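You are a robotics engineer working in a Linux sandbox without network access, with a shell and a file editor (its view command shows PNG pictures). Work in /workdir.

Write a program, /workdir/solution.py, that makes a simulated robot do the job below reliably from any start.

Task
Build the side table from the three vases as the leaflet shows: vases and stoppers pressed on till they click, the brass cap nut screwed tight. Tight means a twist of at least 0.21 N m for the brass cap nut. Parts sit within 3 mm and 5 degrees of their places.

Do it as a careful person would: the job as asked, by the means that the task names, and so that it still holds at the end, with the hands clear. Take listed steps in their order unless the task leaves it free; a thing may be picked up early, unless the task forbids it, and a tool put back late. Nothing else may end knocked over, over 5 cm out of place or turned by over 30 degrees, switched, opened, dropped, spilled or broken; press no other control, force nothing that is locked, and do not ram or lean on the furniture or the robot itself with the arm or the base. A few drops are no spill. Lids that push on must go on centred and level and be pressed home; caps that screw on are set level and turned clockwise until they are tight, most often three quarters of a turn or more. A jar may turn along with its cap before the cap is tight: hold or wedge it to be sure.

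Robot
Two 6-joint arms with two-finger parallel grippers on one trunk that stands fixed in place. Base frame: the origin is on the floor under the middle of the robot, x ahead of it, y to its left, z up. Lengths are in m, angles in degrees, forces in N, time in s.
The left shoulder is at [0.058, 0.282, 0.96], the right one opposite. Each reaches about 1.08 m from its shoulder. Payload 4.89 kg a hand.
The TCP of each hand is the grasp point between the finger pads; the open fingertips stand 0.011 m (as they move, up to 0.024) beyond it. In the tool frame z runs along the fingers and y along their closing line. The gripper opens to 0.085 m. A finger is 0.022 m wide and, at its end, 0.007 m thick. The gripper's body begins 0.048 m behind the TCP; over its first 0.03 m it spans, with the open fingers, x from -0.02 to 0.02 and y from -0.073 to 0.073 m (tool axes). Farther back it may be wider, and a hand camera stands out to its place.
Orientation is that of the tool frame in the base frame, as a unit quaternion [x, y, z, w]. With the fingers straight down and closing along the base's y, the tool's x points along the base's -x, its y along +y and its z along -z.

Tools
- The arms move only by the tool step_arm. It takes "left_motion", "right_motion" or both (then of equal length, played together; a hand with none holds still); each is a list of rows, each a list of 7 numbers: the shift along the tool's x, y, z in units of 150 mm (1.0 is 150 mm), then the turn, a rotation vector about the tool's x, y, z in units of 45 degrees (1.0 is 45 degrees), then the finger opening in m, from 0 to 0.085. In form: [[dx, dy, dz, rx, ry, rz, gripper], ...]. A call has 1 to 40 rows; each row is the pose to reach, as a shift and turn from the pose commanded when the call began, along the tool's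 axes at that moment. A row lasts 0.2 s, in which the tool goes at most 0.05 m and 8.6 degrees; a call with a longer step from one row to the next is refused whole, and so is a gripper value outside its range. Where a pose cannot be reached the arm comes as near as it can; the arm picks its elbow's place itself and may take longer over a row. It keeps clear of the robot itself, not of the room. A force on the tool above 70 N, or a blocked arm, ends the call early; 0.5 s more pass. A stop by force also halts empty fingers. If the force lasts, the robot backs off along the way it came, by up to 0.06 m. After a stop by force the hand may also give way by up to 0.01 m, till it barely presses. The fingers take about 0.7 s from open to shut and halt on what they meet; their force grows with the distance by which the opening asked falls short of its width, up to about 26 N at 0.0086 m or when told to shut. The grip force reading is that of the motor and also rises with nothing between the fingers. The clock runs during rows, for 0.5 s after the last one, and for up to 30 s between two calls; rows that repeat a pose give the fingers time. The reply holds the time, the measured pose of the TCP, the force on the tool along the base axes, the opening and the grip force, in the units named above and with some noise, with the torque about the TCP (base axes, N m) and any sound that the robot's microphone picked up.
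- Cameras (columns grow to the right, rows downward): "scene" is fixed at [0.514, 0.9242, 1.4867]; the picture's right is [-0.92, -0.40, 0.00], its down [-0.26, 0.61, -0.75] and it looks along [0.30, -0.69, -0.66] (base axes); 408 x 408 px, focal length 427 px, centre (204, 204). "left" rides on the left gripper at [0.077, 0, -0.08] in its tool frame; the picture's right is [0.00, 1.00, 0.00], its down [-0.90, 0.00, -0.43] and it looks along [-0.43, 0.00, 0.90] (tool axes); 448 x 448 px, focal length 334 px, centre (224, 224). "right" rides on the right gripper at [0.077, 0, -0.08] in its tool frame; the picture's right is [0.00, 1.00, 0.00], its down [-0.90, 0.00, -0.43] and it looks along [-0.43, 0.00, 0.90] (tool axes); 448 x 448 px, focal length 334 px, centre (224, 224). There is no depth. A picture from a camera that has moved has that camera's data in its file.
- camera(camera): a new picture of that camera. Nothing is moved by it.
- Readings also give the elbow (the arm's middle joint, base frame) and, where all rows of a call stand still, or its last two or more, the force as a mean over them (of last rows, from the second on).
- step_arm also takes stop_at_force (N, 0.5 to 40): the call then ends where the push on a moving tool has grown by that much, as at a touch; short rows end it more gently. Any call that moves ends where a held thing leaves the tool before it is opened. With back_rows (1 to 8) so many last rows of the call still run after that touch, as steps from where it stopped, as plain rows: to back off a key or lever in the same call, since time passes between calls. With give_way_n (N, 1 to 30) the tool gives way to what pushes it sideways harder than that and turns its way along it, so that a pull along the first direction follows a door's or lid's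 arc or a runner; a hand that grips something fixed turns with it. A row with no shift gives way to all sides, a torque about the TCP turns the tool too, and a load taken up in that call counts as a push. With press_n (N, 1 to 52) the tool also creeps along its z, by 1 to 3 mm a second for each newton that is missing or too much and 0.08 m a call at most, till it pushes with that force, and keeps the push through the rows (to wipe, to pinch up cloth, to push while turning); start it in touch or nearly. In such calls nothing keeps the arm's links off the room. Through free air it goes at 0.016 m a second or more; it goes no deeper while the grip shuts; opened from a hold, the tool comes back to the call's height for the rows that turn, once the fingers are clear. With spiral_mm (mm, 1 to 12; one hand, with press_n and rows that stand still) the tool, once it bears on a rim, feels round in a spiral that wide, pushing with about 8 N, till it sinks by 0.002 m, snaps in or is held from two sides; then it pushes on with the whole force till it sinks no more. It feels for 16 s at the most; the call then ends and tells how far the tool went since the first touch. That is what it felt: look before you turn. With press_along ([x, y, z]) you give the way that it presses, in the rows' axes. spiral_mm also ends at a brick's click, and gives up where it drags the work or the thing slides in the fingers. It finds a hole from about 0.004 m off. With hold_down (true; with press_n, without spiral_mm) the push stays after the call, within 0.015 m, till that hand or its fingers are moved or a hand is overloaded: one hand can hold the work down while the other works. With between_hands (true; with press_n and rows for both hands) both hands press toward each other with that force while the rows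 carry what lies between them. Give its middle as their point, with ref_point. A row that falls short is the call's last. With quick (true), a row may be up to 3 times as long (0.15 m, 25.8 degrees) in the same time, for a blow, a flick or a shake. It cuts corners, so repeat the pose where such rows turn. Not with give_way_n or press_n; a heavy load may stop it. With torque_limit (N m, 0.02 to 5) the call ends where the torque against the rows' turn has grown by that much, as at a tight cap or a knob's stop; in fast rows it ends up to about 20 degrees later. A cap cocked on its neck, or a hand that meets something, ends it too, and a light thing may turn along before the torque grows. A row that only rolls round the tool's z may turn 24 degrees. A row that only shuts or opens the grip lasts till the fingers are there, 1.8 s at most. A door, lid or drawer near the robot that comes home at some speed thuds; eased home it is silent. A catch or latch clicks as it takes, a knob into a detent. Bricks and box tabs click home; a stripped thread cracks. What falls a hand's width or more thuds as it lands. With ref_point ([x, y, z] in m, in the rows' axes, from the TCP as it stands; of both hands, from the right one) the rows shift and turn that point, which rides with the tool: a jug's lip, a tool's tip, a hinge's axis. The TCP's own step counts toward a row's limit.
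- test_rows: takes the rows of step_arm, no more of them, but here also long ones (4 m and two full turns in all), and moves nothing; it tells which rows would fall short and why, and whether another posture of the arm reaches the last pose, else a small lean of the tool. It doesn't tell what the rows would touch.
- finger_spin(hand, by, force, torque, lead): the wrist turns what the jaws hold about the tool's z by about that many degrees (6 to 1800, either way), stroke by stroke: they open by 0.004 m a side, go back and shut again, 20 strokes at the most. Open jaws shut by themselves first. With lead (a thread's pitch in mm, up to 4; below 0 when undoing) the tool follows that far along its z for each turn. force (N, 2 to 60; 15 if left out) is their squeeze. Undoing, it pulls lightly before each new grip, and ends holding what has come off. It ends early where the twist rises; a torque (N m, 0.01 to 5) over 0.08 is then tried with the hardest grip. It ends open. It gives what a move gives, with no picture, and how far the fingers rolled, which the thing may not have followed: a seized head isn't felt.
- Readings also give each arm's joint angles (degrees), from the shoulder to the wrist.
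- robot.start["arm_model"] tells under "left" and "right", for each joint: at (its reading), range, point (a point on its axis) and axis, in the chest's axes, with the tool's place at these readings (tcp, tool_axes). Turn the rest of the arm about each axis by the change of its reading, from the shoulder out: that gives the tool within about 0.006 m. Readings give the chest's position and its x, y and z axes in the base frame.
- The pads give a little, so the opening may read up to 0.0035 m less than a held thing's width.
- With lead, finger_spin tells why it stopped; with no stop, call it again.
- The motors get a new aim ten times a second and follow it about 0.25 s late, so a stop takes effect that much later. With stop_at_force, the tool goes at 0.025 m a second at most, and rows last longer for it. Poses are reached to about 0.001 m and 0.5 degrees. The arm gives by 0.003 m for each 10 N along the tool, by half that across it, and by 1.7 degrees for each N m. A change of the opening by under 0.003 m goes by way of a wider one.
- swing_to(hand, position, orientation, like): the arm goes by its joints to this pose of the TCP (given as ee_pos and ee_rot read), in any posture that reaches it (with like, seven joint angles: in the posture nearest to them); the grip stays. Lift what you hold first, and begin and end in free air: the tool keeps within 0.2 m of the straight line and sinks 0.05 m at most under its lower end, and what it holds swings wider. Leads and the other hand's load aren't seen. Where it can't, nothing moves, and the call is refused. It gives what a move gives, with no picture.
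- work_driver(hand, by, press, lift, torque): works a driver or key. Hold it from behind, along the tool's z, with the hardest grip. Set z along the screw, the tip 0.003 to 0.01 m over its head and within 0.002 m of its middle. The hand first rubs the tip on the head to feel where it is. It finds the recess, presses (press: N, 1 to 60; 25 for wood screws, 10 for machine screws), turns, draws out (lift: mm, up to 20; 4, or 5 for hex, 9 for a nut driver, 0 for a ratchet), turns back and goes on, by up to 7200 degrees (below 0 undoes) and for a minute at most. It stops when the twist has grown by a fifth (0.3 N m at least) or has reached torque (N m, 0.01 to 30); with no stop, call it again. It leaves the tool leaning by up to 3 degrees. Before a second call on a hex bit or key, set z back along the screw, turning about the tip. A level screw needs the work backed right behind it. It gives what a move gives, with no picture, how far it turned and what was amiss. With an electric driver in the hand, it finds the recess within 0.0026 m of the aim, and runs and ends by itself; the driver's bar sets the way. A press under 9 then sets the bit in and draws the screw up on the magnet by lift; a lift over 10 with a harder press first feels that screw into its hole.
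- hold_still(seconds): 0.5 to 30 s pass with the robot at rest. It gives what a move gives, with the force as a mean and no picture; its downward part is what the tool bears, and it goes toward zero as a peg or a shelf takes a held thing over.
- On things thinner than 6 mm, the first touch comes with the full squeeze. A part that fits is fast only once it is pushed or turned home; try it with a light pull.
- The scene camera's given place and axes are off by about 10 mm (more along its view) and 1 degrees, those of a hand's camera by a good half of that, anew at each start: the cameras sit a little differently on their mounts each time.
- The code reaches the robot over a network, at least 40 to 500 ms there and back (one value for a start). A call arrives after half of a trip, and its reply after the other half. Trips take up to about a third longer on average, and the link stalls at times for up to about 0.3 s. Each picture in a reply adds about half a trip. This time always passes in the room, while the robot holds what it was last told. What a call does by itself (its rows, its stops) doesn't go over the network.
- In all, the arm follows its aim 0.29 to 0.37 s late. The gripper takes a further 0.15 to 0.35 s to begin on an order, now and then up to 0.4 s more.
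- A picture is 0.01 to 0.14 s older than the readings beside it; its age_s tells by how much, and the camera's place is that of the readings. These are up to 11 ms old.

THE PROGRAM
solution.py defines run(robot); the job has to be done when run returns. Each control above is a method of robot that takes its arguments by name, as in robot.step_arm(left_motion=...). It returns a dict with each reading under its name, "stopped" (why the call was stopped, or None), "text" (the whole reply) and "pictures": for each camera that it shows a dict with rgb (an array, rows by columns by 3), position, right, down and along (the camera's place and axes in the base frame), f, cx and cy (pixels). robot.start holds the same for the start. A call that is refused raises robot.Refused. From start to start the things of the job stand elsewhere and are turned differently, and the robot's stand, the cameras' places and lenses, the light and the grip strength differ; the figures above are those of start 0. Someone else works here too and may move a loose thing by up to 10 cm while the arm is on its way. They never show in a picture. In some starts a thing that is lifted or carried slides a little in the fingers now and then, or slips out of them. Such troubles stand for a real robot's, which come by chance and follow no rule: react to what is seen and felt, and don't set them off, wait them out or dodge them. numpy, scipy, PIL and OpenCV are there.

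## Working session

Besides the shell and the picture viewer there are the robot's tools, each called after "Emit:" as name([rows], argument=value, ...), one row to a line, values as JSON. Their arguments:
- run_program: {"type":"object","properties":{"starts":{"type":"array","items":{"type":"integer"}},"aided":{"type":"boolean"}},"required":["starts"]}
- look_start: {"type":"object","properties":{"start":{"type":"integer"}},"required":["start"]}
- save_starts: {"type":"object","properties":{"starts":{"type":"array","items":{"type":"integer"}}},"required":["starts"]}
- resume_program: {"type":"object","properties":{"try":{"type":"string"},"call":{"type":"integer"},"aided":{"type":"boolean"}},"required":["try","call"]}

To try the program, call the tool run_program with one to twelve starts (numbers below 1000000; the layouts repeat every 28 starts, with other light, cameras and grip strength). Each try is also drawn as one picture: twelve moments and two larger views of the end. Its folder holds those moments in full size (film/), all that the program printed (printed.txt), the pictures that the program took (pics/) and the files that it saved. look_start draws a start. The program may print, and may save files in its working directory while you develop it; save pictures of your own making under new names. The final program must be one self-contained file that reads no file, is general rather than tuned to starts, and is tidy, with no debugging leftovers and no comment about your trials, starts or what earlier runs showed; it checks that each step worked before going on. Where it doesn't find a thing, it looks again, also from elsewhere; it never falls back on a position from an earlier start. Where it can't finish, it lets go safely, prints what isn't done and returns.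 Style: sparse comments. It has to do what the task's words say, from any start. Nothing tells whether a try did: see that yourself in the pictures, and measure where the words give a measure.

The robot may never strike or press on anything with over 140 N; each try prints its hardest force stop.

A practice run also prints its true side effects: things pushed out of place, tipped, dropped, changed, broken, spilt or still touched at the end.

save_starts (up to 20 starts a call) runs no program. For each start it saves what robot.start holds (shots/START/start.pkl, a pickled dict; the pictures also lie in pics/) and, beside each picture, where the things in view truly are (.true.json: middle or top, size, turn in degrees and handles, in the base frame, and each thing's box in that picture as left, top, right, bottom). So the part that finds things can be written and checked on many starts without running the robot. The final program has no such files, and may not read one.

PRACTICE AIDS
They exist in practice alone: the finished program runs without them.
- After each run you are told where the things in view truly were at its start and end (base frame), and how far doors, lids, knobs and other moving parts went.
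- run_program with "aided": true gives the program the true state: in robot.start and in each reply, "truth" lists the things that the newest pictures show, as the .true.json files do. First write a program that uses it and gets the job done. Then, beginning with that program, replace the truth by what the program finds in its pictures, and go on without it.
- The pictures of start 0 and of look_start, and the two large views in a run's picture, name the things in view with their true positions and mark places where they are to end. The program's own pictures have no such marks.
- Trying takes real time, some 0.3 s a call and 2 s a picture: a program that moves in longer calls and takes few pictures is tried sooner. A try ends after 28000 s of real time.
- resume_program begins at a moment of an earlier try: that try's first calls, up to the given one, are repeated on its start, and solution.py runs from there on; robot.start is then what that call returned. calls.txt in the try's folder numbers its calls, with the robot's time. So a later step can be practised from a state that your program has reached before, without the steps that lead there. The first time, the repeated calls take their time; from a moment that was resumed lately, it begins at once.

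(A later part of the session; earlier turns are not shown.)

```bash
cd /workdir; cat src/a_head.py src/b_arm.py src/c_parts.py src/d_vision.py
```

```text
"""Builds the vase side table: base, three vases with stoppers, oak top, cap nut."""
import contextlib
import functools
import itertools

import cv2
import numpy as np
from scipy.optimize import least_squares
from scipy.spatial.transform import Rotation

UP = np.array([0.0, 0.0, 1.0])
TABLE = 0.74
OPEN = 0.085
SURE = 0.55
BLOCKED = 100
ATTEMPTS = 5
PITCH = 0.00125
TILTS = (45, 38, 52, 30, 58, 20, 10)
CAMERA = np.array([0.077, 0.0, -0.08])
GAZE = np.array([-0.43, 0.0, 0.9])


class Trouble(Exception):
    """A step did not work."""


def unit(v):
    return v / np.maximum(np.linalg.norm(v, axis=-1, keepdims=True), 1e-12)


def turn(vector):
    return Rotation.from_rotvec(vector).as_matrix()


def turn_of(matrix):
    return Rotation.from_matrix(matrix).as_rotvec()


def heading(yaw):
    return np.array([np.cos(np.radians(yaw)), np.sin(np.radians(yaw)), 0.0])


def dot(a, b):
    return (a * b).sum(-1)


def frame(pose):
    """Tool axes of poses given as x, y, z, yaw, tilt from straight down, roll."""
    angles = np.asarray(pose, float)[..., 3:] * [1, -1, 1] + [0, 180, 0]
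    return Rotation.from_euler("ZYZ", angles, degrees=True).as_matrix()


def sampled(waypoints, step, angle=7.5):
    """Poses along the waypoints, the first one left out."""
    path = []
    for a, b in zip(waypoints, waypoints[1:]):
        axes = frame(np.linspace(a, b, 13))
        sweep = 12 * np.linalg.norm(turn_of(axes[1:] @ axes[:-1].transpose(0, 2, 1)), axis=1).max()
        count = int(max(np.linalg.norm(np.subtract(b, a)[:3]) / step, np.degrees(sweep) / angle)) + 1
        path.append(np.linspace(a, b, count + 1)[1:])
    return np.concatenate(path)


def shifted(pose, shift):
    return np.r_[pose[:3] + shift, pose[3:]]


class Rig:
    """The robot with its newest readings and the sounds it has picked up."""

    def __init__(self, robot):
        self.robot = robot
        self.readings = dict(robot.start)
        self.sounds = ""

    def call(self, tool, **arguments):
        try:
            reply = getattr(self.robot, tool)(**arguments)
        except self.robot.Refused as refusal:
            raise Trouble(f"{tool} was refused: {refusal}") from refusal
        self.readings.update(reply)
        self.sounds += str(reply.get("heard", ""))
        return reply


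class Arm:
    LOW = np.array([-100, -90, 10, -60, 25, -173])
    HIGH = np.array([62, 100, 148, 265, 142, 173])

    def __init__(self, rig, side):
        self.rig, self.side = rig, side
        self.sign = 1 if side == "left" else -1
        self.angles = np.zeros(3)
        self.opening = OPEN
        self.mount = np.zeros(6)
        self.held = self.held_foot = self.held_axes = None

    def read(self, name):
        return np.array(self.rig.readings[f"{self.side}_{name}"], float)

    @property
    def place(self):
        return self.read("ee_pos")

    @property
    def axes(self):
        return Rotation.from_quat(self.read("ee_rot")).as_matrix()

    @property
    def pose(self):
        return np.r_[self.place, self.angles]

    @property
    def width(self):
        return float(self.read("grip_width"))

    @property
    def wrist(self):
        return 1 if self.read("joint angles")[5] > 0 else -1

    def bearing(self, point):
        """The yaw of the arm's plane when it reaches for a point."""
        x, y = point[0] - 0.06, 0.42 - self.sign * point[1]
        return -self.sign * np.degrees(np.arctan2(y, x) - np.arcsin(0.134 / np.hypot(x, y)))

    def solve(self, poses, wrist=1):
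        """Joint angles, spare reach and points along wrist and forearm for each pose."""
        mirror = np.array([1, -self.sign, 1])
        shoulder = np.array([0.06, -0.42, 0.96])
        axes = frame(poses)
        x, z = axes[:, :, 0] * mirror, axes[:, :, 2] * mirror
        outer = poses[:, :3] * mirror - 0.242 * z - shoulder
        q1 = np.arctan2(outer[:, 1], outer[:, 0]) - np.arcsin(0.134 / np.hypot(*outer.T[:2]).clip(0.135))
        ahead = np.column_stack([np.cos(q1), np.sin(q1), 0 * q1])
        inward = np.cross(UP, ahead)
        link = wrist * unit(np.cross(z, inward))
        inner = outer - 0.1 * link
        span = np.hypot(dot(inner, ahead), inner[:, 2])
        q3 = np.arccos(np.clip((span**2 - 0.425**2 - 0.392**2) / (2 * 0.425 * 0.392), -1, 1))
        q2 = np.arctan2(dot(inner, ahead), inner[:, 2]) - np.arctan2(0.392 * np.sin(q3), 0.425 + 0.392 * np.cos(q3))
        q4 = q2 + q3 + np.arctan2(link[:, 2], dot(link, ahead))
        q5 = wrist * np.arccos(dot(z, inward).clip(-1, 1))
        q6 = np.arctan2(dot(np.cross(x, link), z), -dot(link, x))
        joints = np.degrees([q1, q2, q3, q4, q5, q6]).T
        if wrist > 0:
            wound = self.sign * (poses[:, 3] - poses[:, 5]) + joints[:, 0]
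            joints[:, 5] += 360 * np.round((wound - joints[:, 5]) / 360)
        elbow = 0.425 * (np.sin(q2)[:, None] * ahead + np.cos(q2)[:, None] * UP)
        end = inner - 0.127 * inward
        points = [outer, (outer + inner) / 2, inner, (inner + end) / 2, *np.linspace(end, elbow, 7)[:4]]
        return joints, 0.817 - span, (np.stack(points, 1) + shoulder) * mirror

    def follow(self, path, settle=1, **options):
        """Plays the poses; tells why it stopped, or None."""
        for poses in np.array_split(path, (len(path) - 1) // 22 + 1):
            poses = np.r_[poses, poses[-1:].repeat(settle, 0)]
            if np.linalg.norm(turn_of(self.axes.T @ frame(poses[0]))) > np.radians(8.4):
                poses = np.r_[[self.pose], poses]
            shifts = (poses[:, :3] - self.place) @ self.axes
            turns = np.degrees(turn_of(self.axes.T @ frame(poses)))
            reply = self.play(np.c_[shifts / 0.15, turns / 45], **options)
            misses = np.c_[poses[:, :3] - self.place, 0.3 * turn_of(self.axes.T @ frame(poses))]
            self.angles = poses[np.linalg.norm(misses, axis=1).argmin(), 3:]
            if any("out of reach" in key for key in reply):
                raise Trouble(f"the {self.side} arm fell short")
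            if reply["stopped"]:
                return reply["stopped"]
        return None

    def play(self, rows, **options):
        motion = [[*map(float, row), float(self.opening)] for row in rows]
        reply = self.rig.call("step_arm", **{f"{self.side}_motion": motion}, **options)
        if self.held:
            part = self.held
            part.foot, part.axes = self.place + self.axes @ self.held_foot, self.axes @ self.held_axes
            if self.width < 0.5 * part.girth:
                self.held = None
                raise Trouble(f"the {part.name} slipped out of the fingers")
        return reply

    def go(self, *waypoints, step=0.04, **options):
        return self.follow(sampled([self.pose, *waypoints], step), **options)

    def nudge(self, shift, **options):
        return self.play([np.r_[shift @ self.axes / 0.15, 0, 0, 0]] * 4, **options)

    def rest(self, seconds=0.6):
        """The mean force on the tool at rest."""
        self.rig.call("hold_still", seconds=seconds)
        return self.read("force")

    def grip(self, opening):
        self.opening, self.held = opening, None
        self.play(np.zeros((2, 6)))

    def take(self, part):
        self.held = part
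        self.held_foot, self.held_axes = (part.foot - self.place) @ self.axes, self.axes.T @ part.axes

    def carrying(self, foot, yaw=None):
        """The pose that holds the carried part upright with its foot at this place."""
        angles = np.r_[self.angles[0] if yaw is None else yaw, self.angles[1:]]
        axes = frame(np.r_[foot, angles])
        axes = turn(np.cross(axes @ self.held_axes[:, 2], UP)) @ axes
        upright = Rotation.from_matrix(axes).as_euler("ZYZ", degrees=True) * [1, -1, 1] + [0, 180, 0]
        return np.r_[foot - axes @ self.held_foot, angles + (upright - angles + 180) % 360 - 180]

    def picture(self):
        return Picture(self, self.rig.call("camera", camera=self.side)["pictures"][self.side])

    def swing(self, pose, wrist):
        joints = self.solve(pose[None], wrist)[0][0]
        self.rig.call("swing_to", hand=self.side, position=pose[:3].tolist(), like=np.insert(joints, 2, 0).tolist(),
                      orientation=Rotation.from_matrix(frame(pose)).as_quat().tolist())
        self.angles = pose[3:]
        if self.wrist != wrist or np.linalg.norm(self.place - pose[:3]) > 0.02:
            raise Trouble(f"the {self.side} arm did not swing over")


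def revolved(profile, count):
    """Points on the rings of a profile of (height, radius) pairs."""
    angles = np.linspace(0, 2 * np.pi, count, endpoint=False)
    return np.array([(r * np.cos(a), r * np.sin(a), z) for z, r in profile for a in angles])


class Part:
    """A turned part, made of convex lumps and sharp rings given as (height, radius) pairs in mm.

    It is gripped at the height waist, where it is girth wide. It goes sink deep into the
    part below, carries the next one at the height seat, and waits rest above the work surface.
    """

    def __init__(self, name, colour, lumps, seat, waist=0, girth=0, sink=0, rest=0):
        self.name, self.colour = name, colour
        self.seat, self.waist, self.girth, self.sink = np.array([seat, waist, girth, sink]) / 1000
        self.rest = TABLE + rest / 1000
        self.lumps = [np.array(lump, float) / 1000 for lump in lumps]
        self.shells = [revolved(lump, 72) for lump in self.lumps]
        self.radius, self.belly = max((r, z) for z, r in self.lumps[0])
        self.stand(np.zeros(3))

    def stand(self, place):
        self.foot, self.axes = np.r_[place[:2], self.rest], np.eye(3)

    def world(self, points):
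        return self.foot + points @ self.axes.T

    def place_for(self, part):
        return self.world((self.seat - part.sink) * UP)

    def join(self, part):
        self.lumps += [lump + [self.seat - part.sink, 0] for lump in part.lumps]
        self.shells = [revolved(lump, 72) for lump in self.lumps]
        self.seat += part.seat - part.sink


def vase(colour, radius):
    body = [(0, .5), (.12, .635), (.28, .773), (.5, .903), (.75, .98), (1, .988), (1.2, .96),
            (1.45, .879), (1.68, .726), (1.85, .527)]
    lip = [(2.25, .42), (2.34, .497), (2.4, .487)]
    lumps = [radius * np.array(body), radius * np.array(lip), [(2.4 * radius, .305 * radius + 1.35)]]
    return Part(f"{colour} vase", colour, lumps, 2.4 * radius, waist=2.34 * radius, girth=1.01 * radius)


def stopper(colour, radius, peg):
    lumps = [[(15, radius - .6), (26.5, radius - .4)], [(26, radius - .4)], peg]
    return Part(f"{colour} stopper", colour, lumps, 27, waist=23, girth=2 * radius, sink=15)


def kit():
    """The parts in the leaflet's order."""
    peg, stud = [(27, 4.8), (43, 4.8), (45, 3)], [(27, 3.8), (47, 3.8), (49, 2.5)]
    base = [[(0, 103), (2, 104.8), (21, 104.8), (28, 100.1)], [(z + 1, r) for z, r in peg]]
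    top = [[(0, 122.5), (2.5, 125), (10, 125), (12, 123)], [(10.3, 125)], [(12, 4.7)]]
    nut = [[(0, 15.5), (14, 15.5), (17, 13)], [(17, 13.2)]]
    return [
        Part("base", "wood", base, 28),
        vase("white", 55), stopper("white", 29, peg),
        vase("teal", 49), stopper("teal", 26, peg),
        vase("yellow", 43), stopper("yellow", 23, stud),
        Part("oak top", "wood", top, 12, waist=6, girth=12, rest=50),
        Part("cap nut", "yellow", nut, 17, waist=11.5, girth=31.5),
    ]


def ramp(value, zero, one):
    return np.clip((value - zero) / (one - zero), 0, 1)


def sample(image, pixels):
    shape = pixels.shape[:-1] + image.shape[2:]
    if not pixels.size:
        return np.zeros(shape)
    places = pixels.reshape(len(pixels), -1, 2).astype(np.float32)
    return cv2.remap(image, places, None, cv2.INTER_LINEAR, borderMode=cv2.BORDER_REPLICATE).reshape(shape)


def fingertip(width):
    return 0.024 - 0.013 * (width / OPEN) ** 2.4


class Picture:
    """A hand camera's picture; the arm's mount correction is applied to its given pose."""

    def __init__(self, arm, shot):
        self.arm = arm
        self.place = np.array(shot["position"], float)
        self.axes = np.column_stack([shot["right"], shot["down"], shot["along"]])
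        self.focal, self.centre = shot["f"], np.array([shot["cx"], shot["cy"]]) - 0.5
        self.rgb = cv2.GaussianBlur(np.asarray(shot["rgb"], np.float32) / 255, (0, 0), 0.7)
        self.tones = self.rgb @ np.float32([[33, 70, 35], [33, -70, 35], [33, 0, -70]])
        half, tip = arm.width / 2, fingertip(arm.width)
        boxes = [((-.011, .011), (half, half + .008), (-.03, tip)),
                 ((-.013, .013), (half + .005, half + .015), (-.04, tip - .012)),
                 ((-.02, .02), (half, half + .06), (-.06, tip - .04))]
        self.fingers = [arm.place + np.array(list(itertools.product(*box))) * [1, side, 1] @ arm.axes.T
                        for box in boxes for side in (1, -1)]

    @property
    def eye(self):
        return self.place + self.axes @ self.arm.mount[:3]

    def project(self, points):
        seen = (points - self.eye) @ (self.axes @ turn(self.arm.mount[3:]))
        return self.centre + self.focal * seen[..., :2] / seen[..., 2:].clip(0.01)

    def shows(self, point):
        return (np.abs(self.project(point) - self.centre) < self.centre).all()

    def clear_of(self, shells, margin=2):
        """Mask of the pixels that neither the fingers nor the given shells cover."""
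        mask = np.zeros(self.rgb.shape[:2], np.float32)
        mask[3:-3, 3:-3] = 1
        for shell in [*self.fingers, *shells]:
            hull = cv2.convexHull(self.project(shell).round().astype(np.int32))
            cv2.fillConvexPoly(mask, hull, 0)
        return cv2.erode(mask, cv2.getStructuringElement(cv2.MORPH_ELLIPSE, (2 * margin + 1,) * 2))

    def colours(self):
        """How well each pixel suits each colour, judged against the work surface."""
        logs = np.log(self.rgb + 0.016)
        tint = np.dstack([logs[..., 0] - logs[..., 1], logs[..., 1] - logs[..., 2], logs[..., 1]])
        usual = np.array([0.06, 0.11, -0.45])
        pixels = self.project(grid((0.66, 0.9), (-0.3, 0.6), 0.01, TABLE))
        spots = sample(tint, pixels)[sample(self.clear_of([]), pixels) > 0.5]
        spots = spots[(np.abs(spots - usual) < [0.1, 0.1, 0.4]).all(-1)]
        if len(spots) > 80:
            tint += usual - np.median(spots, 0)
        red, yellow, light = np.moveaxis(tint, -1, 0)
        return {
            "white": ramp(red + yellow, 0.12, 0.06) * ramp(red, -0.2, -0.1) * ramp(light, -0.85, -0.6),
            "teal": ramp(red, -0.04, -0.25),
            "yellow": ramp(yellow, 0.2, 0.45) * ramp(yellow - 1.8 * red, 0, 0.15),
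            "wood": ramp(red, 0.11, 0.2) * ramp(yellow - 1.8 * red, 0.1, -0.05),
        }

    def outline(self, part, others):
        """The part's visible edges: points in its own frame and their normals in the picture."""
        shells = [thing.world(shell) for thing in [part, *others] for shell in thing.shells]
        depths = [np.linalg.norm(shell.mean(0) - self.eye) for shell in shells]
        points, normals = [np.zeros((0, 3))], [np.zeros((0, 2))]
        for own, shell, depth in zip(part.shells, shells, depths):
            pixels = self.project(shell)
            loop = cv2.convexHull(pixels.astype(np.float32), returnPoints=False)[:, 0]
            loop = np.r_[loop, loop[0]]
            run = np.r_[0, np.linalg.norm(np.diff(pixels[loop], axis=0), axis=1).cumsum()]
            if run[-1] < 45:
                continue
            stations = np.linspace(0, run[-1], int(np.clip(run[-1] / 4, 16, 120)), endpoint=False)
            edge = np.column_stack([np.interp(stations, run, column) for column in own[loop].T])
            pixels = self.project(part.world(edge))
            along = unit(np.roll(pixels, -1, 0) - np.roll(pixels, 1, 0))
            shown = sample(self.clear_of([s for s, d in zip(shells, depths) if d < depth]), pixels) > 0.5
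            points.append(edge[shown])
            normals.append(along[shown, ::-1] * [1, -1])
        return np.concatenate(points), np.concatenate(normals)

    def contrast(self, pixels, normals, span=0.75):
        change = sample(self.tones, pixels + span * normals) - sample(self.tones, pixels - span * normals)
        return np.linalg.norm(change, axis=-1)


def grid(xs, ys, step, z):
    x, y = np.meshgrid(np.arange(*xs, step), np.arange(*ys, step), indexing="ij")
    return np.stack([x, y, np.full_like(x, z)], -1)


class Edges:
    """The picture's edges that lie within reach of a part's outline."""

    def __init__(self, picture, part, others, reach):
        self.picture, self.part = picture, part
        self.points, self.normals = picture.outline(part, others)
        pixels = picture.project(part.world(self.points))
        offsets = np.arange(-reach - 0.5, reach + 0.6, 0.5)
        normals = self.normals[:, None]
        contrast = np.mean([picture.contrast(pixels[:, None] + offsets[:, None] * normals
                                             + side * normals[..., ::-1] * [1, -1], normals) for side in (-1, 1)], 0)
        before, middle, after = contrast[:, :-2], contrast[:, 1:-1], contrast[:, 2:]
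        peaks = (middle > before) * (middle >= after) * middle / (middle + 6)
        best = np.arange(len(pixels)), (peaks * np.exp(-0.5 * (offsets[1:-1] / reach) ** 2)).argmax(1)
        vertex = (after - before)[best] / (2 * middle - before - after)[best].clip(1e-3)
        self.found = pixels + (offsets[1:-1][best[1]] + 0.25 * vertex.clip(-1, 1))[:, None] * self.normals
        askew = picture.contrast(self.found, self.normals[:, ::-1] * [1, -1]) / middle[best].clip(0.1)
        self.weights = ramp(peaks[best], 0.15, 0.45) * ramp(askew, 0.8, 0.4)

    def misses(self, foot, axes):
        return dot(self.picture.project(foot + self.points @ axes.T) - self.found, self.normals)


def softened(misses, scale):
    return np.sign(misses) * scale * np.sqrt(np.log1p((misses / scale) ** 2))


def slide(part, pictures, others, shifts, turns=((0, 0, 0),)):
    """Moves the part by that shift and turn about its waist which puts most of its outline on edges."""
    waist = part.waist * UP
    shifts, turns = np.reshape(shifts, (-1, 3)), turn(np.array(turns, float)) @ part.axes
    score = np.zeros((len(shifts), len(turns)))
    for picture in pictures:
        points, normals = picture.outline(part, others)
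        placed = part.world(waist) + shifts[:, None, None] + (points - waist) @ turns.transpose(0, 2, 1)
        pixels = picture.project(placed)
        contrast = (picture.contrast(pixels, normals, 1.2) - picture.contrast(pixels, normals[:, ::-1] * [1, -1], 1.2)).clip(0)
        score += (contrast / (contrast + 5)).sum(-1)
    shift, axes = np.unravel_index(score.argmax(), score.shape)
    part.foot, part.axes = part.world(waist) + shifts[shift] - turns[axes] @ waist, turns[axes]


def refine(part, pictures, others, freedom):
    """Fits the outline to the edges and returns the share of it that they bear out.

    Each row of freedom is a likely shift and turn of the part about its waist.
    """
    waist = part.waist * UP
    pivot, upright = part.world(waist), part.axes

    def posed(amounts):
        change = amounts @ freedom
        axes = turn(change[3:]) @ upright
        return pivot + change[:3] - axes @ waist, axes

    def cost(amounts):
        return np.concatenate([amounts, *(e.weights * softened(e.misses(*posed(amounts)), reach / 4) for e in edges)])

    amounts = np.zeros(len(freedom))
    for reach in (5, 3, 2, 2):
        edges = [Edges(picture, part, others, reach) for picture in pictures]
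        amounts = least_squares(cost, amounts, max_nfev=12).x
        part.foot, part.axes = posed(amounts)
    hits = np.concatenate([e.weights * ramp(np.abs(e.misses(part.foot, part.axes)), 1.4, 0.7) for e in edges])
    return hits.sum() / max(len(hits), 20)


def likeness(part, picture, others, feet):
    """How well the colours suit the part standing at these places, and the share of it in view."""
    clear = picture.clear_of([thing.world(shell) for thing in others for shell in thing.shells])
    colour = picture.colours[part.colour] * clear
    inside, outside = (picture.project(feet[..., None, :] + revolved([(part.belly, k * part.radius) for k in rings], 12))
                       for rings in ((0.6, 0.85), (1.3,)))
    shown = sample(clear, inside).mean(-1)
    return (sample(colour, inside).mean(-1) - 0.7 * sample(colour, outside).mean(-1)) / np.maximum(shown, 0.5), shown


def spot(part, picture, others, within):
    """Fits a standing part near its supposed place; returns how sure the match is, 0 to 1."""
    step = 1.5 * np.linalg.norm(part.world(part.seat * UP) - picture.eye) / picture.focal
    slide(part, [picture], others, grid((-within, within), (-within, within), step, 0))
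    slack = 0.0005 if picture.arm.mount.any() else 0.01
    support = refine(part, [picture], others, np.diag([0.01, 0.01, slack / 2, slack, slack, 0])[:5])
    return support * ramp(likeness(part, picture, others, part.foot)[0], 0, 0.4)


def search(part, pictures, others, near):
    """Looks for a standing part all over the work surface; tells whether it was found."""
    feet = grid((0.5, 1.2), (-0.55, 0.75), max(part.radius / 8, 0.005), part.rest)
    guesses = []
    for picture in pictures:
        score = likeness(part, picture, others, feet)[0]
        for _ in range(3):
            foot = feet.reshape(-1, 3)[score.argmax()]
            if score.max() > 0.25 and all(np.linalg.norm(foot - guess) > 0.012 for guess in guesses):
                guesses.append(foot)
            score[np.linalg.norm(feet - foot, axis=-1) < 1.5 * part.radius] = 0
    best, last = (SURE, None), part.foot
    for guess in guesses:
        fits = []
        for picture in pictures:
            part.stand(guess)
            if likeness(part, picture, others, guess)[1] > 0.45 and picture.shows(part.world(part.seat * UP)):
                fits.append((spot(part, picture, others, 0.025), part.foot))
        if fits:
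            scores = [score for score, _ in fits]
            score = (max(scores) + sum(scores) / (len(scores) + 0.3)) / 2
            score -= 0.1 * ramp(np.linalg.norm(guess[:2] - near[:2]), 0.15, 0.6)
            if score > best[0]:
                best = score, fits[np.argmax(scores)][1]
    part.stand(last if best[1] is None else best[1])
    return best[1] is not None


def calibrate(arms, pictures, parts):
    """Fits the cameras' mounts and the standing parts' places to all pictures at once."""
    spread = np.tile([0.005] * 3 + [0.01] * 3, len(arms))
    feet = [part.foot for part in parts]
    sightings, edges = [], []
    for picture, (part, foot) in itertools.product(pictures, zip(parts, feet)):
        others = [other for other in parts if other is not part]
        if likeness(part, picture, others, foot)[1] > 0.3 and spot(part, picture, others, 0.03) > SURE:
            sightings.append((picture, part, others))
            edges.append(Edges(picture, part, others, 2))
        part.stand(foot)

    def cost(values):
        for arm, mount in zip(arms, (values[:len(spread)] * spread).reshape(-1, 6)):
            arm.mount = mount
        for part, foot, shift in zip(parts, feet, values[len(spread):].reshape(-1, 2)):
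            part.foot = foot + 0.02 * np.r_[shift, 0]
        return np.concatenate([values, *(e.weights * softened(e.misses(e.part.foot, e.part.axes), scale) for e in edges)])

    values = np.zeros(len(spread) + 2 * len(parts))
    for scale in (4, 1, 0.5):
        values = least_squares(cost, values, max_nfev=12).x
        misfit = np.median(np.abs(cost(values)))
        edges = [Edges(*sighting, 2.5) for sighting in sightings]
    return misfit
```

```bash
cd /workdir; cat src/e_plan.py src/f_steps.py
```

```text
def hand_spheres(width):
    """Spheres x, y, z, radius that cover the gripper and its camera, in the tool frame."""
    half, tip = width / 2, fingertip(width)
    side = np.array([(.005, half + .003, tip - .006, .007), (-.005, half + .003, tip - .006, .007),
                     (0, half + .005, tip - .022, .012), (0, half + .01, tip - .042, .015),
                     (0, .028 + half / 2, -.06, .026), (.08, .012, -.09, .03)])
    return np.r_[side, side * [1, -1, 1, 1], [(0, 0, -.09, .04), (0, 0, -.135, .047), (0, 0, -.19, .047)]]


def wide(part):
    return min(part.girth + 0.026, OPEN)


def grasp_pose(part, foot, yaw, tilt, roll):
    """The pose whose pads meet the part at its waist, with the fingertips clear of what is below."""
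    pose = np.r_[foot + part.waist * UP, yaw, tilt, roll]
    return shifted(pose, -(0.019 if part.waist < 0.02 else 0.008) * frame(pose)[:, 2])


def view_pose(target, distance, yaw, tilt, roll):
    pose = np.r_[target, yaw, tilt, roll]
    return shifted(pose, -frame(pose) @ (CAMERA + distance * GAZE))


class Room:
    """The known things, and the choice of poses and routes that keep clear of them."""

    def __init__(self, arms, tower):
        self.arms, self.tower = arms, tower
        self.parts = []

    def others(self, part):
        return [other for other in self.parts if other is not part]

    def spheres(self, arm, poses, wrist, width):
        joints, spare, links = arm.solve(poses, wrist)
        local = hand_spheres(width)
        if arm.held:
            rim = revolved([(0, 0.5 * arm.held.radius), (arm.held.belly, arm.held.radius)], 10)
            local = np.r_[local, np.c_[arm.held_foot + rim @ arm.held_axes.T, np.zeros(len(rim))]]
        centres = poses[:, None, :3] + local[:, :3] @ frame(poses).transpose(0, 2, 1)
        return np.concatenate([centres, links], 1), np.r_[local[:, 3], [0.055] * links.shape[1]], joints, spare

    def cylinders(self, arm, ignore):
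        """Upright cylinders x, y, radius, bottom, top round everything the arm must avoid."""
        found = []
        for part in self.parts:
            if part is not ignore and part is not arm.held:
                x, y, z = part.foot
                found += [(x, y, max(a[1], b[1]) + 0.001, z + a[0], z + b[0])
                          for lump in part.lumps for a, b in zip(lump, lump[1:])]
        # The leaflet stands behind the base and the top.
        x, y, _ = self.tower.foot
        found += [(x + 0.21, y + along, 0.06, TABLE, TABLE + 0.3) for along in np.arange(-0.05, 0.5, 0.08)]
        other = self.arms[arm is self.arms[0]]
        centres, radii, *_ = self.spheres(other, other.pose[None], other.wrist, other.width)
        found += [(x, y, r, z - r, z + r) for (x, y, z), r in zip(centres[0], radii + 0.02)]
        return np.array(found)

    def risk(self, arm, poses, ignore=None, wrist=None, width=None):
        """A cost for each pose; BLOCKED or more means out of reach or in collision."""
        poses, wrist = np.array(poses, float), wrist or arm.wrist
        centres, radii, joints, spare = self.spheres(arm, poses.reshape(-1, 6), wrist, width or arm.width)
        cx, cy, cr, bottom, top = self.cylinders(arm, ignore).T
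        x, y, z = centres.transpose(2, 0, 1)[..., None]
        aside, above = np.hypot(x - cx, y - cy) - cr, np.maximum(bottom - z, z - top)
        gaps = np.minimum(np.hypot(aside.clip(0), above.clip(0)).min(-1),
                          np.hypot((0.55 - x).clip(0), (z - TABLE).clip(0))[..., 0]) - radii
        joints[:, 4] *= wrist
        margin = np.minimum(joints - Arm.LOW, Arm.HIGH - joints).min(1)
        cost = (ramp(gaps, 0.03, 0) ** 2).sum(1) + ramp(spare, 0.04, 0.01) + ramp(margin, 8, 0)
        cost += 2 * BLOCKED * (ramp(gaps.min(1), 0.003, -0.003) + 10 * ((spare < 0.006) | (margin < 0)))
        return cost.reshape(poses.shape[:-1])

    def best(self, arm, poses, **options):
        costs = self.risk(arm, poses, **options) + np.linspace(0, 0.5, len(poses))
        if costs.min() >= BLOCKED:
            raise Trouble(f"the {arm.side} arm has no clear pose")
        return np.array(poses[costs.argmin()], float)

    def route(self, arm, goal):
        start = arm.pose
        routes = [[goal]]
        for rise, back in itertools.product((0, 0.06, 0.13, 0.22), (2, self.tower.foot[0], 0.65, 0.55)):
            high = max(start[2], goal[2]) + rise
            a, b = (np.r_[pose[:2], high, pose[3:]] for pose in (start, goal))
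            near = [np.r_[min(pose[0], back), pose[1:]] for pose in (a, b)]
            for pose, far in zip(near, (a, b)):
                pose[3] += arm.bearing(pose) - arm.bearing(far)
            routes += [[a, *near, b, goal], [*near, goal]]
        costs = []
        for waypoints in routes:
            path = sampled([start, *waypoints], 0.025)
            steps = np.linalg.norm(np.diff([start, *path], axis=0) * [1, 1, 1, .002, .002, .002], axis=1)
            risk = self.risk(arm, path)
            away = np.minimum(steps.cumsum(), steps.sum() - steps.cumsum()) > 0.01
            costs.append(steps @ (1 + 5 * risk) + 1e6 * (risk[away] >= BLOCKED).any())
        if min(costs) >= 1e6:
            raise Trouble(f"the {arm.side} arm has no clear route")
        return routes[np.argmin(costs)]

    def yaws(self, arm, place):
        return arm.bearing(place) + np.array(sorted(range(-100, 101, 5), key=abs))

    def grasp_yaw(self, part, foot, arm, tilt, roll):
        """The cost and the yaw of the best way to grip the part on the work surface."""
        yaws = self.yaws(arm, foot)
        poses = [[shifted(grasp_pose(part, foot, yaw, tilt, roll), rise * UP) for rise in (0, 0.05, 0.15)] for yaw in yaws]
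        costs = self.risk(arm, poses, part, 1, wide(part)).sum(1) + np.linspace(0, 1.5, len(yaws))
        return costs.min(), yaws[costs.argmin()]

    def standoff(self, part, yaw):
        """Where the held part waits so that the hand's camera sees past it to the tower."""
        return self.tower.world((self.tower.seat + 0.035) * UP) - (0.075 + 0.6 * part.waist) * heading(yaw)

    def seat_yaw(self, part, arm, tilt, roll):
        """The cost and the yaw of the best way to bring the part onto the tower."""
        seat = self.tower.place_for(part)
        yaws = self.yaws(arm, seat)
        poses = [[grasp_pose(part, foot, yaw, tilt, roll)
                  for foot in (seat + 0.012 * UP, seat + 0.05 * UP, self.standoff(part, yaw))] for yaw in yaws]
        costs = self.risk(arm, poses, part, 1, wide(part)).sum(1) + np.linspace(0, 1.5, len(yaws))
        return costs.min(), yaws[costs.argmin()]

    def stroke(self, nut, arm, tilt):
        """The first and last yaw of the longest clockwise stroke about the tower's axis."""
        seat = self.tower.place_for(nut)
        ends = []
        for way in (1, -1):
            yaws = arm.bearing(seat) + way * np.arange(0, 81, 2.5)
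            poses = [grasp_pose(nut, seat + 0.012 * UP, yaw, tilt, 0) for yaw in yaws]
            free = np.cumprod(self.risk(arm, poses, nut, 1, wide(nut)) < BLOCKED).sum()
            ends.append(yaws[max(free - 2, 0)])
        return ends

    def plan(self, part, seat_costs):
        """The hold (arm, tilt, roll) to pick the part with, and a spot to pass it on at, if one is needed."""
        holds = [(arm, tilt, roll) for arm in self.arms for tilt in TILTS for roll in (180 * arm.sign, -180 * arm.sign)]
        picks = {hold: self.grasp_yaw(part, part.foot, *hold)[0] for hold in {*holds, *seat_costs}}
        plans = [(picks[hold] + cost, hold, None) for hold, cost in seat_costs.items()]
        if min(cost for cost, *_ in plans) >= BLOCKED:
            first = min(holds, key=lambda hold: picks[hold] + abs(hold[1] - 45) / 10)
            for aside in grid((-0.12, 0.05), (-0.3, -0.1), 0.04, 0).reshape(-1, 3):
                spot = np.r_[max(self.tower.foot[0] + aside[0], 0.65), self.tower.foot[1] + aside[1], TABLE]
                if all(np.linalg.norm((other.foot - spot)[:2]) > other.radius + part.radius + 0.025
                       for other in self.others(part)):
                    onward = min(cost + self.grasp_yaw(part, spot, *hold)[0] if cost < BLOCKED else cost
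                                 for hold, cost in seat_costs.items())
                    plans.append((picks[first] + self.grasp_yaw(part, spot, *first)[0] + onward, first, spot))
        cost, hold, spot = min(plans, key=lambda plan: plan[0])
        note('plan', part.name, round(cost, 1), hold[0].side, hold[1:], spot)  # DEV
        if cost >= BLOCKED:
            raise Trouble(f"no hand can get at the {part.name}")
        return hold, spot


class Builder:
    def __init__(self, robot):
        self.rig = Rig(robot)
        self.left, self.right = self.arms = Arm(self.rig, "left"), Arm(self.rig, "right")
        self.tower, *self.pressed, self.top, self.nut = self.kit = kit()
        self.room = Room(self.arms, self.tower)
        self.active = self.right
        self.todo = self.kit[1:]

    def build(self):
        self.survey()
        steps = [self.press_on] * len(self.pressed) + [self.lay_top, self.screw_nut]
        for part, step in zip(self.kit[1:], steps):
            for attempt in range(ATTEMPTS):
                try:
                    if attempt:
                        self.find(part)
                    step(part)
                    break
                except Trouble as trouble:
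                    print(f"{part.name}: {trouble}")
                    note('TROUBLE', trouble)  # DEV
                    self.let_go()
            else:
                raise Trouble(f"gave up on the {part.name}")
            self.tower.join(part)
            self.room.parts.remove(part)
            self.todo.remove(part)

    # Getting about

    def travel(self, arm, goal):
        if arm.go(*self.room.route(arm, goal), step=0.03 if arm.held else 0.04):
            raise Trouble(f"the {arm.side} arm was stopped on its way")

    def settle(self, arm, goal):
        arm.go(goal, step=0.02)
        if np.linalg.norm(arm.place - goal[:3]) > 0.0004 or np.linalg.norm(turn_of(arm.axes.T @ frame(goal))) > 0.003:
            arm.go(goal)

    def park(self, arm):
        place = np.array([0.52, 0.05 + 0.55 * arm.sign, 1.15])
        if arm.wrist < 0:
            self.turn_wrist(arm, 1)
        if np.linalg.norm(arm.place - place) > 0.03:
            roll = np.clip(arm.angles[2], -150, 150)
            self.travel(arm, np.r_[place, arm.bearing(place), 35, roll])

    def use(self, arm):
        self.active = arm
        self.park(self.arms[arm is self.left])

    def turn_wrist(self, arm, wrist):
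        """Swings between the usual posture and the one that lets the hand lie level and low."""
        place = np.array([0.56, 0.52 * arm.sign, 1.1])
        poses = {1: np.r_[place, 10 * arm.sign, 60, -90], -1: np.r_[place, 10 * arm.sign, 86, 90]}
        if arm.wrist != wrist:
            self.travel(arm, poses[-wrist])
            arm.swing(poses[wrist], wrist)

    # Looking

    def view(self, arm, target, distance, tilt, roll, turns=(20, 30, 40, 10, 55, 0)):
        way = np.sign(roll) or arm.sign
        poses = [view_pose(target, distance + more, arm.bearing(target) + way * by, tilt, roll)
                 for more in (0, 0.06, -0.05, 0.12) for by in turns]
        self.travel(arm, self.room.best(arm, poses))
        return arm.picture()

    def survey(self):
        """Finds all parts and learns how the hand cameras sit on their mounts."""
        pictures = [arm.picture() for arm in self.arms]
        for arm, y in ((self.left, 0.36), (self.right, -0.1)):
            arm.go(np.array([0.66, y, 1.2, 0, 0, 0]))
            pictures.append(arm.picture())
        middle = np.array([0.8, 0.2, TABLE])
        self.tower.stand(middle)
        self.gather([self.top, self.tower], pictures)
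        for arm, aside in ((self.left, 0.1), (self.right, -0.25)):
            target = self.tower.foot + [0, aside, 0.02]
            for ahead, distance, tilt, roll in ((0, 0.42, 25, 0), (-0.03, 0.38, 10, 90), (0.05, 0.4, 70, 180), (0.03, 0.36, 40, 180)):
                with contextlib.suppress(Trouble):
                    pictures.append(self.view(arm, target + [ahead, 0, 0], distance, tilt, -roll))
            self.park(self.left)
        self.gather(self.kit, pictures)
        for part in self.kit:
            if part not in self.room.parts:
                part.stand(self.tower.foot + [0, 0.27 if part is self.top else -0.25, 0])
                pictures += self.find(part)
                self.room.parts.append(part)
        misfit = calibrate(self.arms, pictures, self.kit)
        note('calibrated', misfit, [a.mount for a in self.arms], [off(p) for p in self.kit])  # DEV
        if misfit > 0.4:
            raise Trouble("the pictures do not agree with each other")

    def gather(self, parts, pictures):
        # Glare can turn any stopper white, so the white one is sought last.
        for part in sorted(parts, key=lambda part: (part.name == "white stopper", -part.radius)):
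            if part not in self.room.parts and search(part, pictures, self.room.parts, self.tower.foot):
                self.room.parts.append(part)

    def find(self, part):
        """Looks for a part from one place after another; returns the pictures."""
        pictures, last = [], part.foot
        part.stand(last)
        for aside, tilt, roll in (((0, 0), 45, 180), ((0, 0), 10, 90), ((0, -0.15), 50, 180), ((0, 0.15), 50, 180),
                                  ((-0.12, 0), 10, 90), ((0.1, -0.3), 60, 180), ((0, 0.3), 30, 90)):
            target = np.r_[last[:2] + aside, part.rest]
            arm = self.left if target[1] > 0.15 else self.right
            with contextlib.suppress(Trouble):
                self.use(arm)
                self.turn_wrist(arm, 1)
                pictures.append(self.view(arm, target, 0.42, tilt, roll if arm.angles[2] > 0 else -roll))
                if len(pictures) > 1 and search(part, pictures, self.room.others(part), last):
                    return pictures
        raise Trouble(f"the {part.name} is nowhere to be seen standing")

    def follow_part(self, picture, part):
        """Fits a waiting part where it was last seen; returns how far off that was."""
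        last = part.foot
        sure = spot(part, picture, self.room.others(part), 0.012)
        note('spot', part.name, round(sure, 2), off(part))  # DEV
        part.stand(part.foot if sure > SURE else last)
        if sure <= SURE:
            raise Trouble("it is not where it was")
        return np.linalg.norm(part.foot - last)

    def follow_tower(self, pictures):
        tower, others = self.tower, self.room.others(self.tower)
        last = tower.foot
        for attempt in range(2):
            tower.stand(tower.foot)
            slide(tower, pictures, others, grid((-0.008, 0.008), (-0.008, 0.008), 0.001, 0))
            sure = refine(tower, pictures, others, np.diag([0.01, 0.01, 0.0002, 0.001, 0.001, 0])[:5])
            note('tower', round(sure, 2), off(tower), tower.world(tower.seat * UP))  # DEV
            if sure > 0.45:
                return np.linalg.norm(tower.foot - last)
            tower.stand(last)
            if attempt or not search(tower, pictures, others, last):
                raise Trouble("the base is not where it was")

    def measure_hold(self, arm, pictures):
        """Fits the held part in the pictures; returns how far its foot was from where it was thought to be."""
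        part, others = arm.held, self.room.others(arm.held)
        last, across = part.foot, arm.axes[:, 1]
        if part is self.top:
            slide(part, pictures, others, grid((-0.03, 0.03), (-0.03, 0.03), 0.001, 0))
            freedom = np.diag([0.01, 0.01, 0.001, 0.01, 0.01, 0])[:5]
        else:
            ahead = unit(np.cross(across, UP))
            shifts = [a * ahead - b * UP for a in np.linspace(-0.012, 0.012, 41) for b in np.linspace(-0.002, 0.012, 8)]
            slide(part, pictures, others, shifts, np.outer(np.linspace(-0.2, 0.2, 31 if part.waist > 0.05 else 7), across))
            freedom = np.array([[*0.005 * ahead, 0, 0, 0], [*0.001 * across, 0, 0, 0], [*0.002 * UP, 0, 0, 0],
                                [0, 0, 0, *0.03 * across], [0, 0, 0, *0.005 * ahead]])
        sure = refine(part, pictures, others, freedom)
        note('hold', part.name, round(sure, 2), 'moved', (part.foot - last) * 1000, 'tilt', np.degrees(part.axes[:2, 2]), off(part))  # DEV
        if sure < 0.4:
            raise Trouble("it cannot be made out in the fingers")
        arm.take(part)
        return np.linalg.norm((part.foot - last)[:2])

    # Picking up and putting down

    def close_on(self, arm, part):
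        arm.grip(0)
        if abs(arm.width - part.girth) > 0.004:
            raise Trouble("the fingers did not close on it")
        arm.take(part)

    def pick(self, part, hold):
        arm = hold[0]
        self.use(arm)
        self.turn_wrist(arm, 1)
        angles = self.room.grasp_yaw(part, part.foot, *hold)[1], *hold[1:]
        arm.opening = wide(part)
        self.travel(arm, grasp_pose(part, part.foot + 0.09 * UP, *angles))
        self.follow_part(arm.picture(), part)
        for rise in (0.045, 0, 0):
            if arm.go(grasp_pose(part, part.foot + rise * UP, *angles), step=0.01, stop_at_force=5):
                raise Trouble("the hand met something on its way down")
            self.follow_part(arm.picture(), part)
            if np.linalg.norm(grasp_pose(part, part.foot, *angles)[:3] - arm.place) < 0.001:
                break
        self.close_on(arm, part)
        arm.go(shifted(arm.pose, 0.03 * UP), step=0.01)

    def put_down(self, arm, spot, yaw):
        part = arm.held
        self.travel(arm, arm.carrying(spot + 0.03 * UP, yaw))
        with contextlib.suppress(Trouble):
            if part is not self.top:
                self.measure_hold(arm, [arm.picture()])
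        arm.go(arm.carrying(spot + 0.02 * UP), arm.carrying(spot - 0.004 * UP), step=0.003, stop_at_force=2)
        self.release(arm, part)
        part.stand(spot)

    def release(self, arm, part):
        arm.grip(wide(part))
        away = -0.07 * heading(arm.angles[0]) if part is self.top else 0.06 * UP
        arm.go(shifted(arm.pose, away), step=0.02)

    def fetch(self, part, seat_costs):
        """Gets the part into a hand that can fit it; returns that arm."""
        hold, spot = self.room.plan(part, seat_costs)
        if spot is not None:
            self.home = part.foot
            self.pick(part, hold)
            self.put_down(hold[0], spot, self.room.grasp_yaw(part, spot, *hold)[1])
            self.park(hold[0])
            hold, spot = self.room.plan(part, seat_costs)
        self.home = part.foot
        self.pick(part, hold)
        return hold[0]

    def let_go(self):
        """Puts back what is held and takes the hand out of the way."""
        arm = self.active
        if arm.held:
            arm.go(shifted(arm.pose, 0.04 * UP), step=0.01)
            yaw = 0 if arm.held is self.top else self.room.grasp_yaw(arm.held, self.home, arm, *arm.angles[1:])[1]
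            self.put_down(arm, self.home, yaw)
        else:
            arm.grip(min(max(arm.opening, arm.width + 0.02), OPEN))
            away = -0.07 * heading(arm.angles[0]) if arm.wrist < 0 else 0.08 * UP
            arm.go(shifted(arm.pose, away), step=0.02)

    # Fitting

    def line_up(self, arm, cameras, gap):
        """Brings the held part over the tower's axis, until a fresh look shows it there."""
        for _ in range(4):
            self.settle(arm, arm.carrying(self.tower.place_for(arm.held) + gap * UP))
            if self.measure_hold(arm, [camera.picture() for camera in cameras]) < 0.001:
                return
        raise Trouble("it keeps moving in the fingers")

    def height_over(self, part):
        return part.foot[2] - self.tower.place_for(part)[2]

    def press_on(self, part):
        holds = itertools.product(self.arms, TILTS, (180, -180))
        seats = {hold: self.room.seat_yaw(part, *hold) for hold in holds}
        arm = self.fetch(part, {(arm, tilt, roll): cost + abs(tilt - 45) / 5 + (arm is not self.active)
                                + abs(roll - arm.angles[2]) / 500 for (arm, tilt, roll), (cost, _) in seats.items()})
        for _ in range(3):
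            yaw = self.room.seat_yaw(part, arm, *arm.angles[1:])[1]
            self.travel(arm, arm.carrying(self.room.standoff(part, yaw), yaw))
            picture = arm.picture()
            self.measure_hold(arm, [picture])
            if self.follow_tower([picture]) < 0.01:
                break
        self.line_up(arm, [arm], 0.026)
        self.rig.sounds = ""
        arm.go(arm.carrying(self.tower.place_for(part) - 0.006 * UP), step=0.003, stop_at_force=5)
        for _ in range(12):
            limit = 12 if self.height_over(part) > 0.01 else 22
            if "snap" in self.rig.sounds or arm.read("force")[2] > limit:
                break
            arm.nudge(-0.003 * UP)
        note('pressed', self.rig.sounds, self.height_over(part), off(part))  # DEV
        if "snap" not in self.rig.sounds:
            raise Trouble("it did not click home")
        self.release(arm, part)

    def observe(self, target, heights):
        """Points the right hand's camera at a place on or over the tower."""
        poses = [view_pose(target, distance, self.right.bearing(target) + by, tilt, 180 * np.sign(by))
                 for distance, tilt in heights for by in (20, 30, -15, 40, -25)]
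        self.travel(self.right, self.room.best(self.right, poses))

    def lay_top(self, top):
        left, right = self.arms

        def rim(out):
            return np.r_[top.foot + [-0.112 - out, 0, top.waist + 0.002], 0, 86, 90]

        self.use(left)
        self.turn_wrist(left, -1)
        left.opening = wide(top)
        self.travel(left, rim(0.07))
        self.observe(top.foot, [(0.45, 75), (0.5, 80), (0.4, 70), (0.55, 85)])
        for out in (0.04, 0, 0):
            if self.follow_part(right.picture(), top) < 0.002 and np.linalg.norm(left.place - rim(0)[:3]) < 0.003:
                break
            if left.go(rim(out), step=0.01, stop_at_force=4):
                raise Trouble("the hand met something on its way in")
        self.home = top.foot
        self.close_on(left, top)
        left.go(shifted(left.pose, 0.04 * UP), step=0.01)
        self.observe(self.tower.place_for(top), [(0.3, 82), (0.33, 85), (0.36, 88)])
        self.follow_tower([right.picture()])
        seat = self.tower.place_for(top)
        self.travel(left, self.room.best(left, [left.carrying(seat + 0.05 * UP, left.bearing(seat) - by) for by in (10, 20, 0, 30)]))
        self.measure_hold(left, [right.picture()])
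        self.line_up(left, [right], 0.03)
        left.go(left.carrying(seat - 0.004 * UP), step=0.002, stop_at_force=2)
        self.measure_hold(left, [right.picture()])
        note('top', self.height_over(top), off(top))  # DEV
        if self.height_over(top) > 0.004:
            raise Trouble("it did not go over the stud")
        self.release(left, top)
        self.turn_wrist(left, 1)

    def screw_nut(self, nut):
        left, right = self.arms
        self.use(left)
        strokes = {tilt: self.room.stroke(nut, left, tilt) for tilt in (15, 20, 25, 30, 35)}
        self.fetch(nut, {(left, tilt, 0): 2000 / max(first - last, 1) + tilt / 20 for tilt, (first, last) in strokes.items()})
        tilt = min(strokes, key=lambda tilt: abs(tilt - left.angles[1]))
        first, last = strokes[tilt]
        seat = self.tower.place_for(nut)
        self.travel(left, left.carrying(seat + 0.035 * UP, max(last, left.bearing(seat) - 20)))
        self.observe(seat, [(0.3, 82), (0.33, 85), (0.36, 88)])
        pictures = [left.picture(), right.picture()]
        self.measure_hold(left, pictures)
        self.follow_tower(pictures)
        self.line_up(left, self.arms, 0.016)
        self.park(right)
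        left.go(left.carrying(self.tower.place_for(nut)), step=0.002, stop_at_force=3)
        left.nudge(-0.002 * UP)
        note('nut down', self.height_over(nut), off(nut))  # DEV
        self.tighten(left, nut, tilt, first, last)
        self.release(left, nut)
        self.park(left)

    def twist(self, arm):
        """The torque about the tower's axis with which the nut resists being turned clockwise."""
        lever = arm.place - self.tower.place_for(self.nut)
        return (arm.read("torque") + np.cross(lever, arm.read("force")))[2]

    def tighten(self, arm, nut, tilt, first, last):
        seat = self.tower.place_for(nut)
        height, turned = 0.0077, 0
        while turned < 3300:
            yaw = arm.angles[0]
            goal = nut.foot - PITCH * (yaw - last) / 360 * UP
            count = int((yaw - last) / 7.5) + 1
            path = [arm.carrying(np.r_[seat[:2], z], angle)
                    for z, angle in np.linspace([nut.foot[2], yaw], [goal[2], last], count + 1)[1:]]
            stopped = arm.follow(np.array(path), settle=0, torque_limit=0.25)
            turned += yaw - arm.angles[0]
            height = max(0.0077 - PITCH * turned / 360, 0)
            note('stroke', turned, self.twist(arm), off(nut))  # DEV
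            if stopped:
                while arm.angles[0] > last - 3:
                    arm.follow(np.array([arm.carrying(nut.foot, arm.angles[0] - 1.5)] * 2))
                    arm.rest(1)
                    note('twist', self.twist(arm), off(nut))  # DEV
                    if self.twist(arm) > 0.28:
                        return
            arm.grip(nut.girth + 0.014)
            yaws = np.linspace(arm.angles[0], first, int((first - arm.angles[0]) / 7.5) + 2)
            arm.follow(np.array([grasp_pose(nut, seat + height * UP, angle, tilt, 0) for angle in yaws[1:]]))
            self.settle(arm, grasp_pose(nut, seat + height * UP, first, tilt, 0))
            nut.foot, nut.axes = seat + height * UP, np.eye(3)
            self.close_on(arm, nut)
            if turned < 400:
                arm.nudge(-0.002 * UP)
        raise Trouble("it does not get tight")


def run(robot):
    builder = Builder(robot)
    try:
        builder.build()
        print("The side table is built.")
    except Trouble as trouble:
        print(f"Stopped: {trouble}. Not fitted: {', '.join(part.name for part in builder.todo)}.")
```

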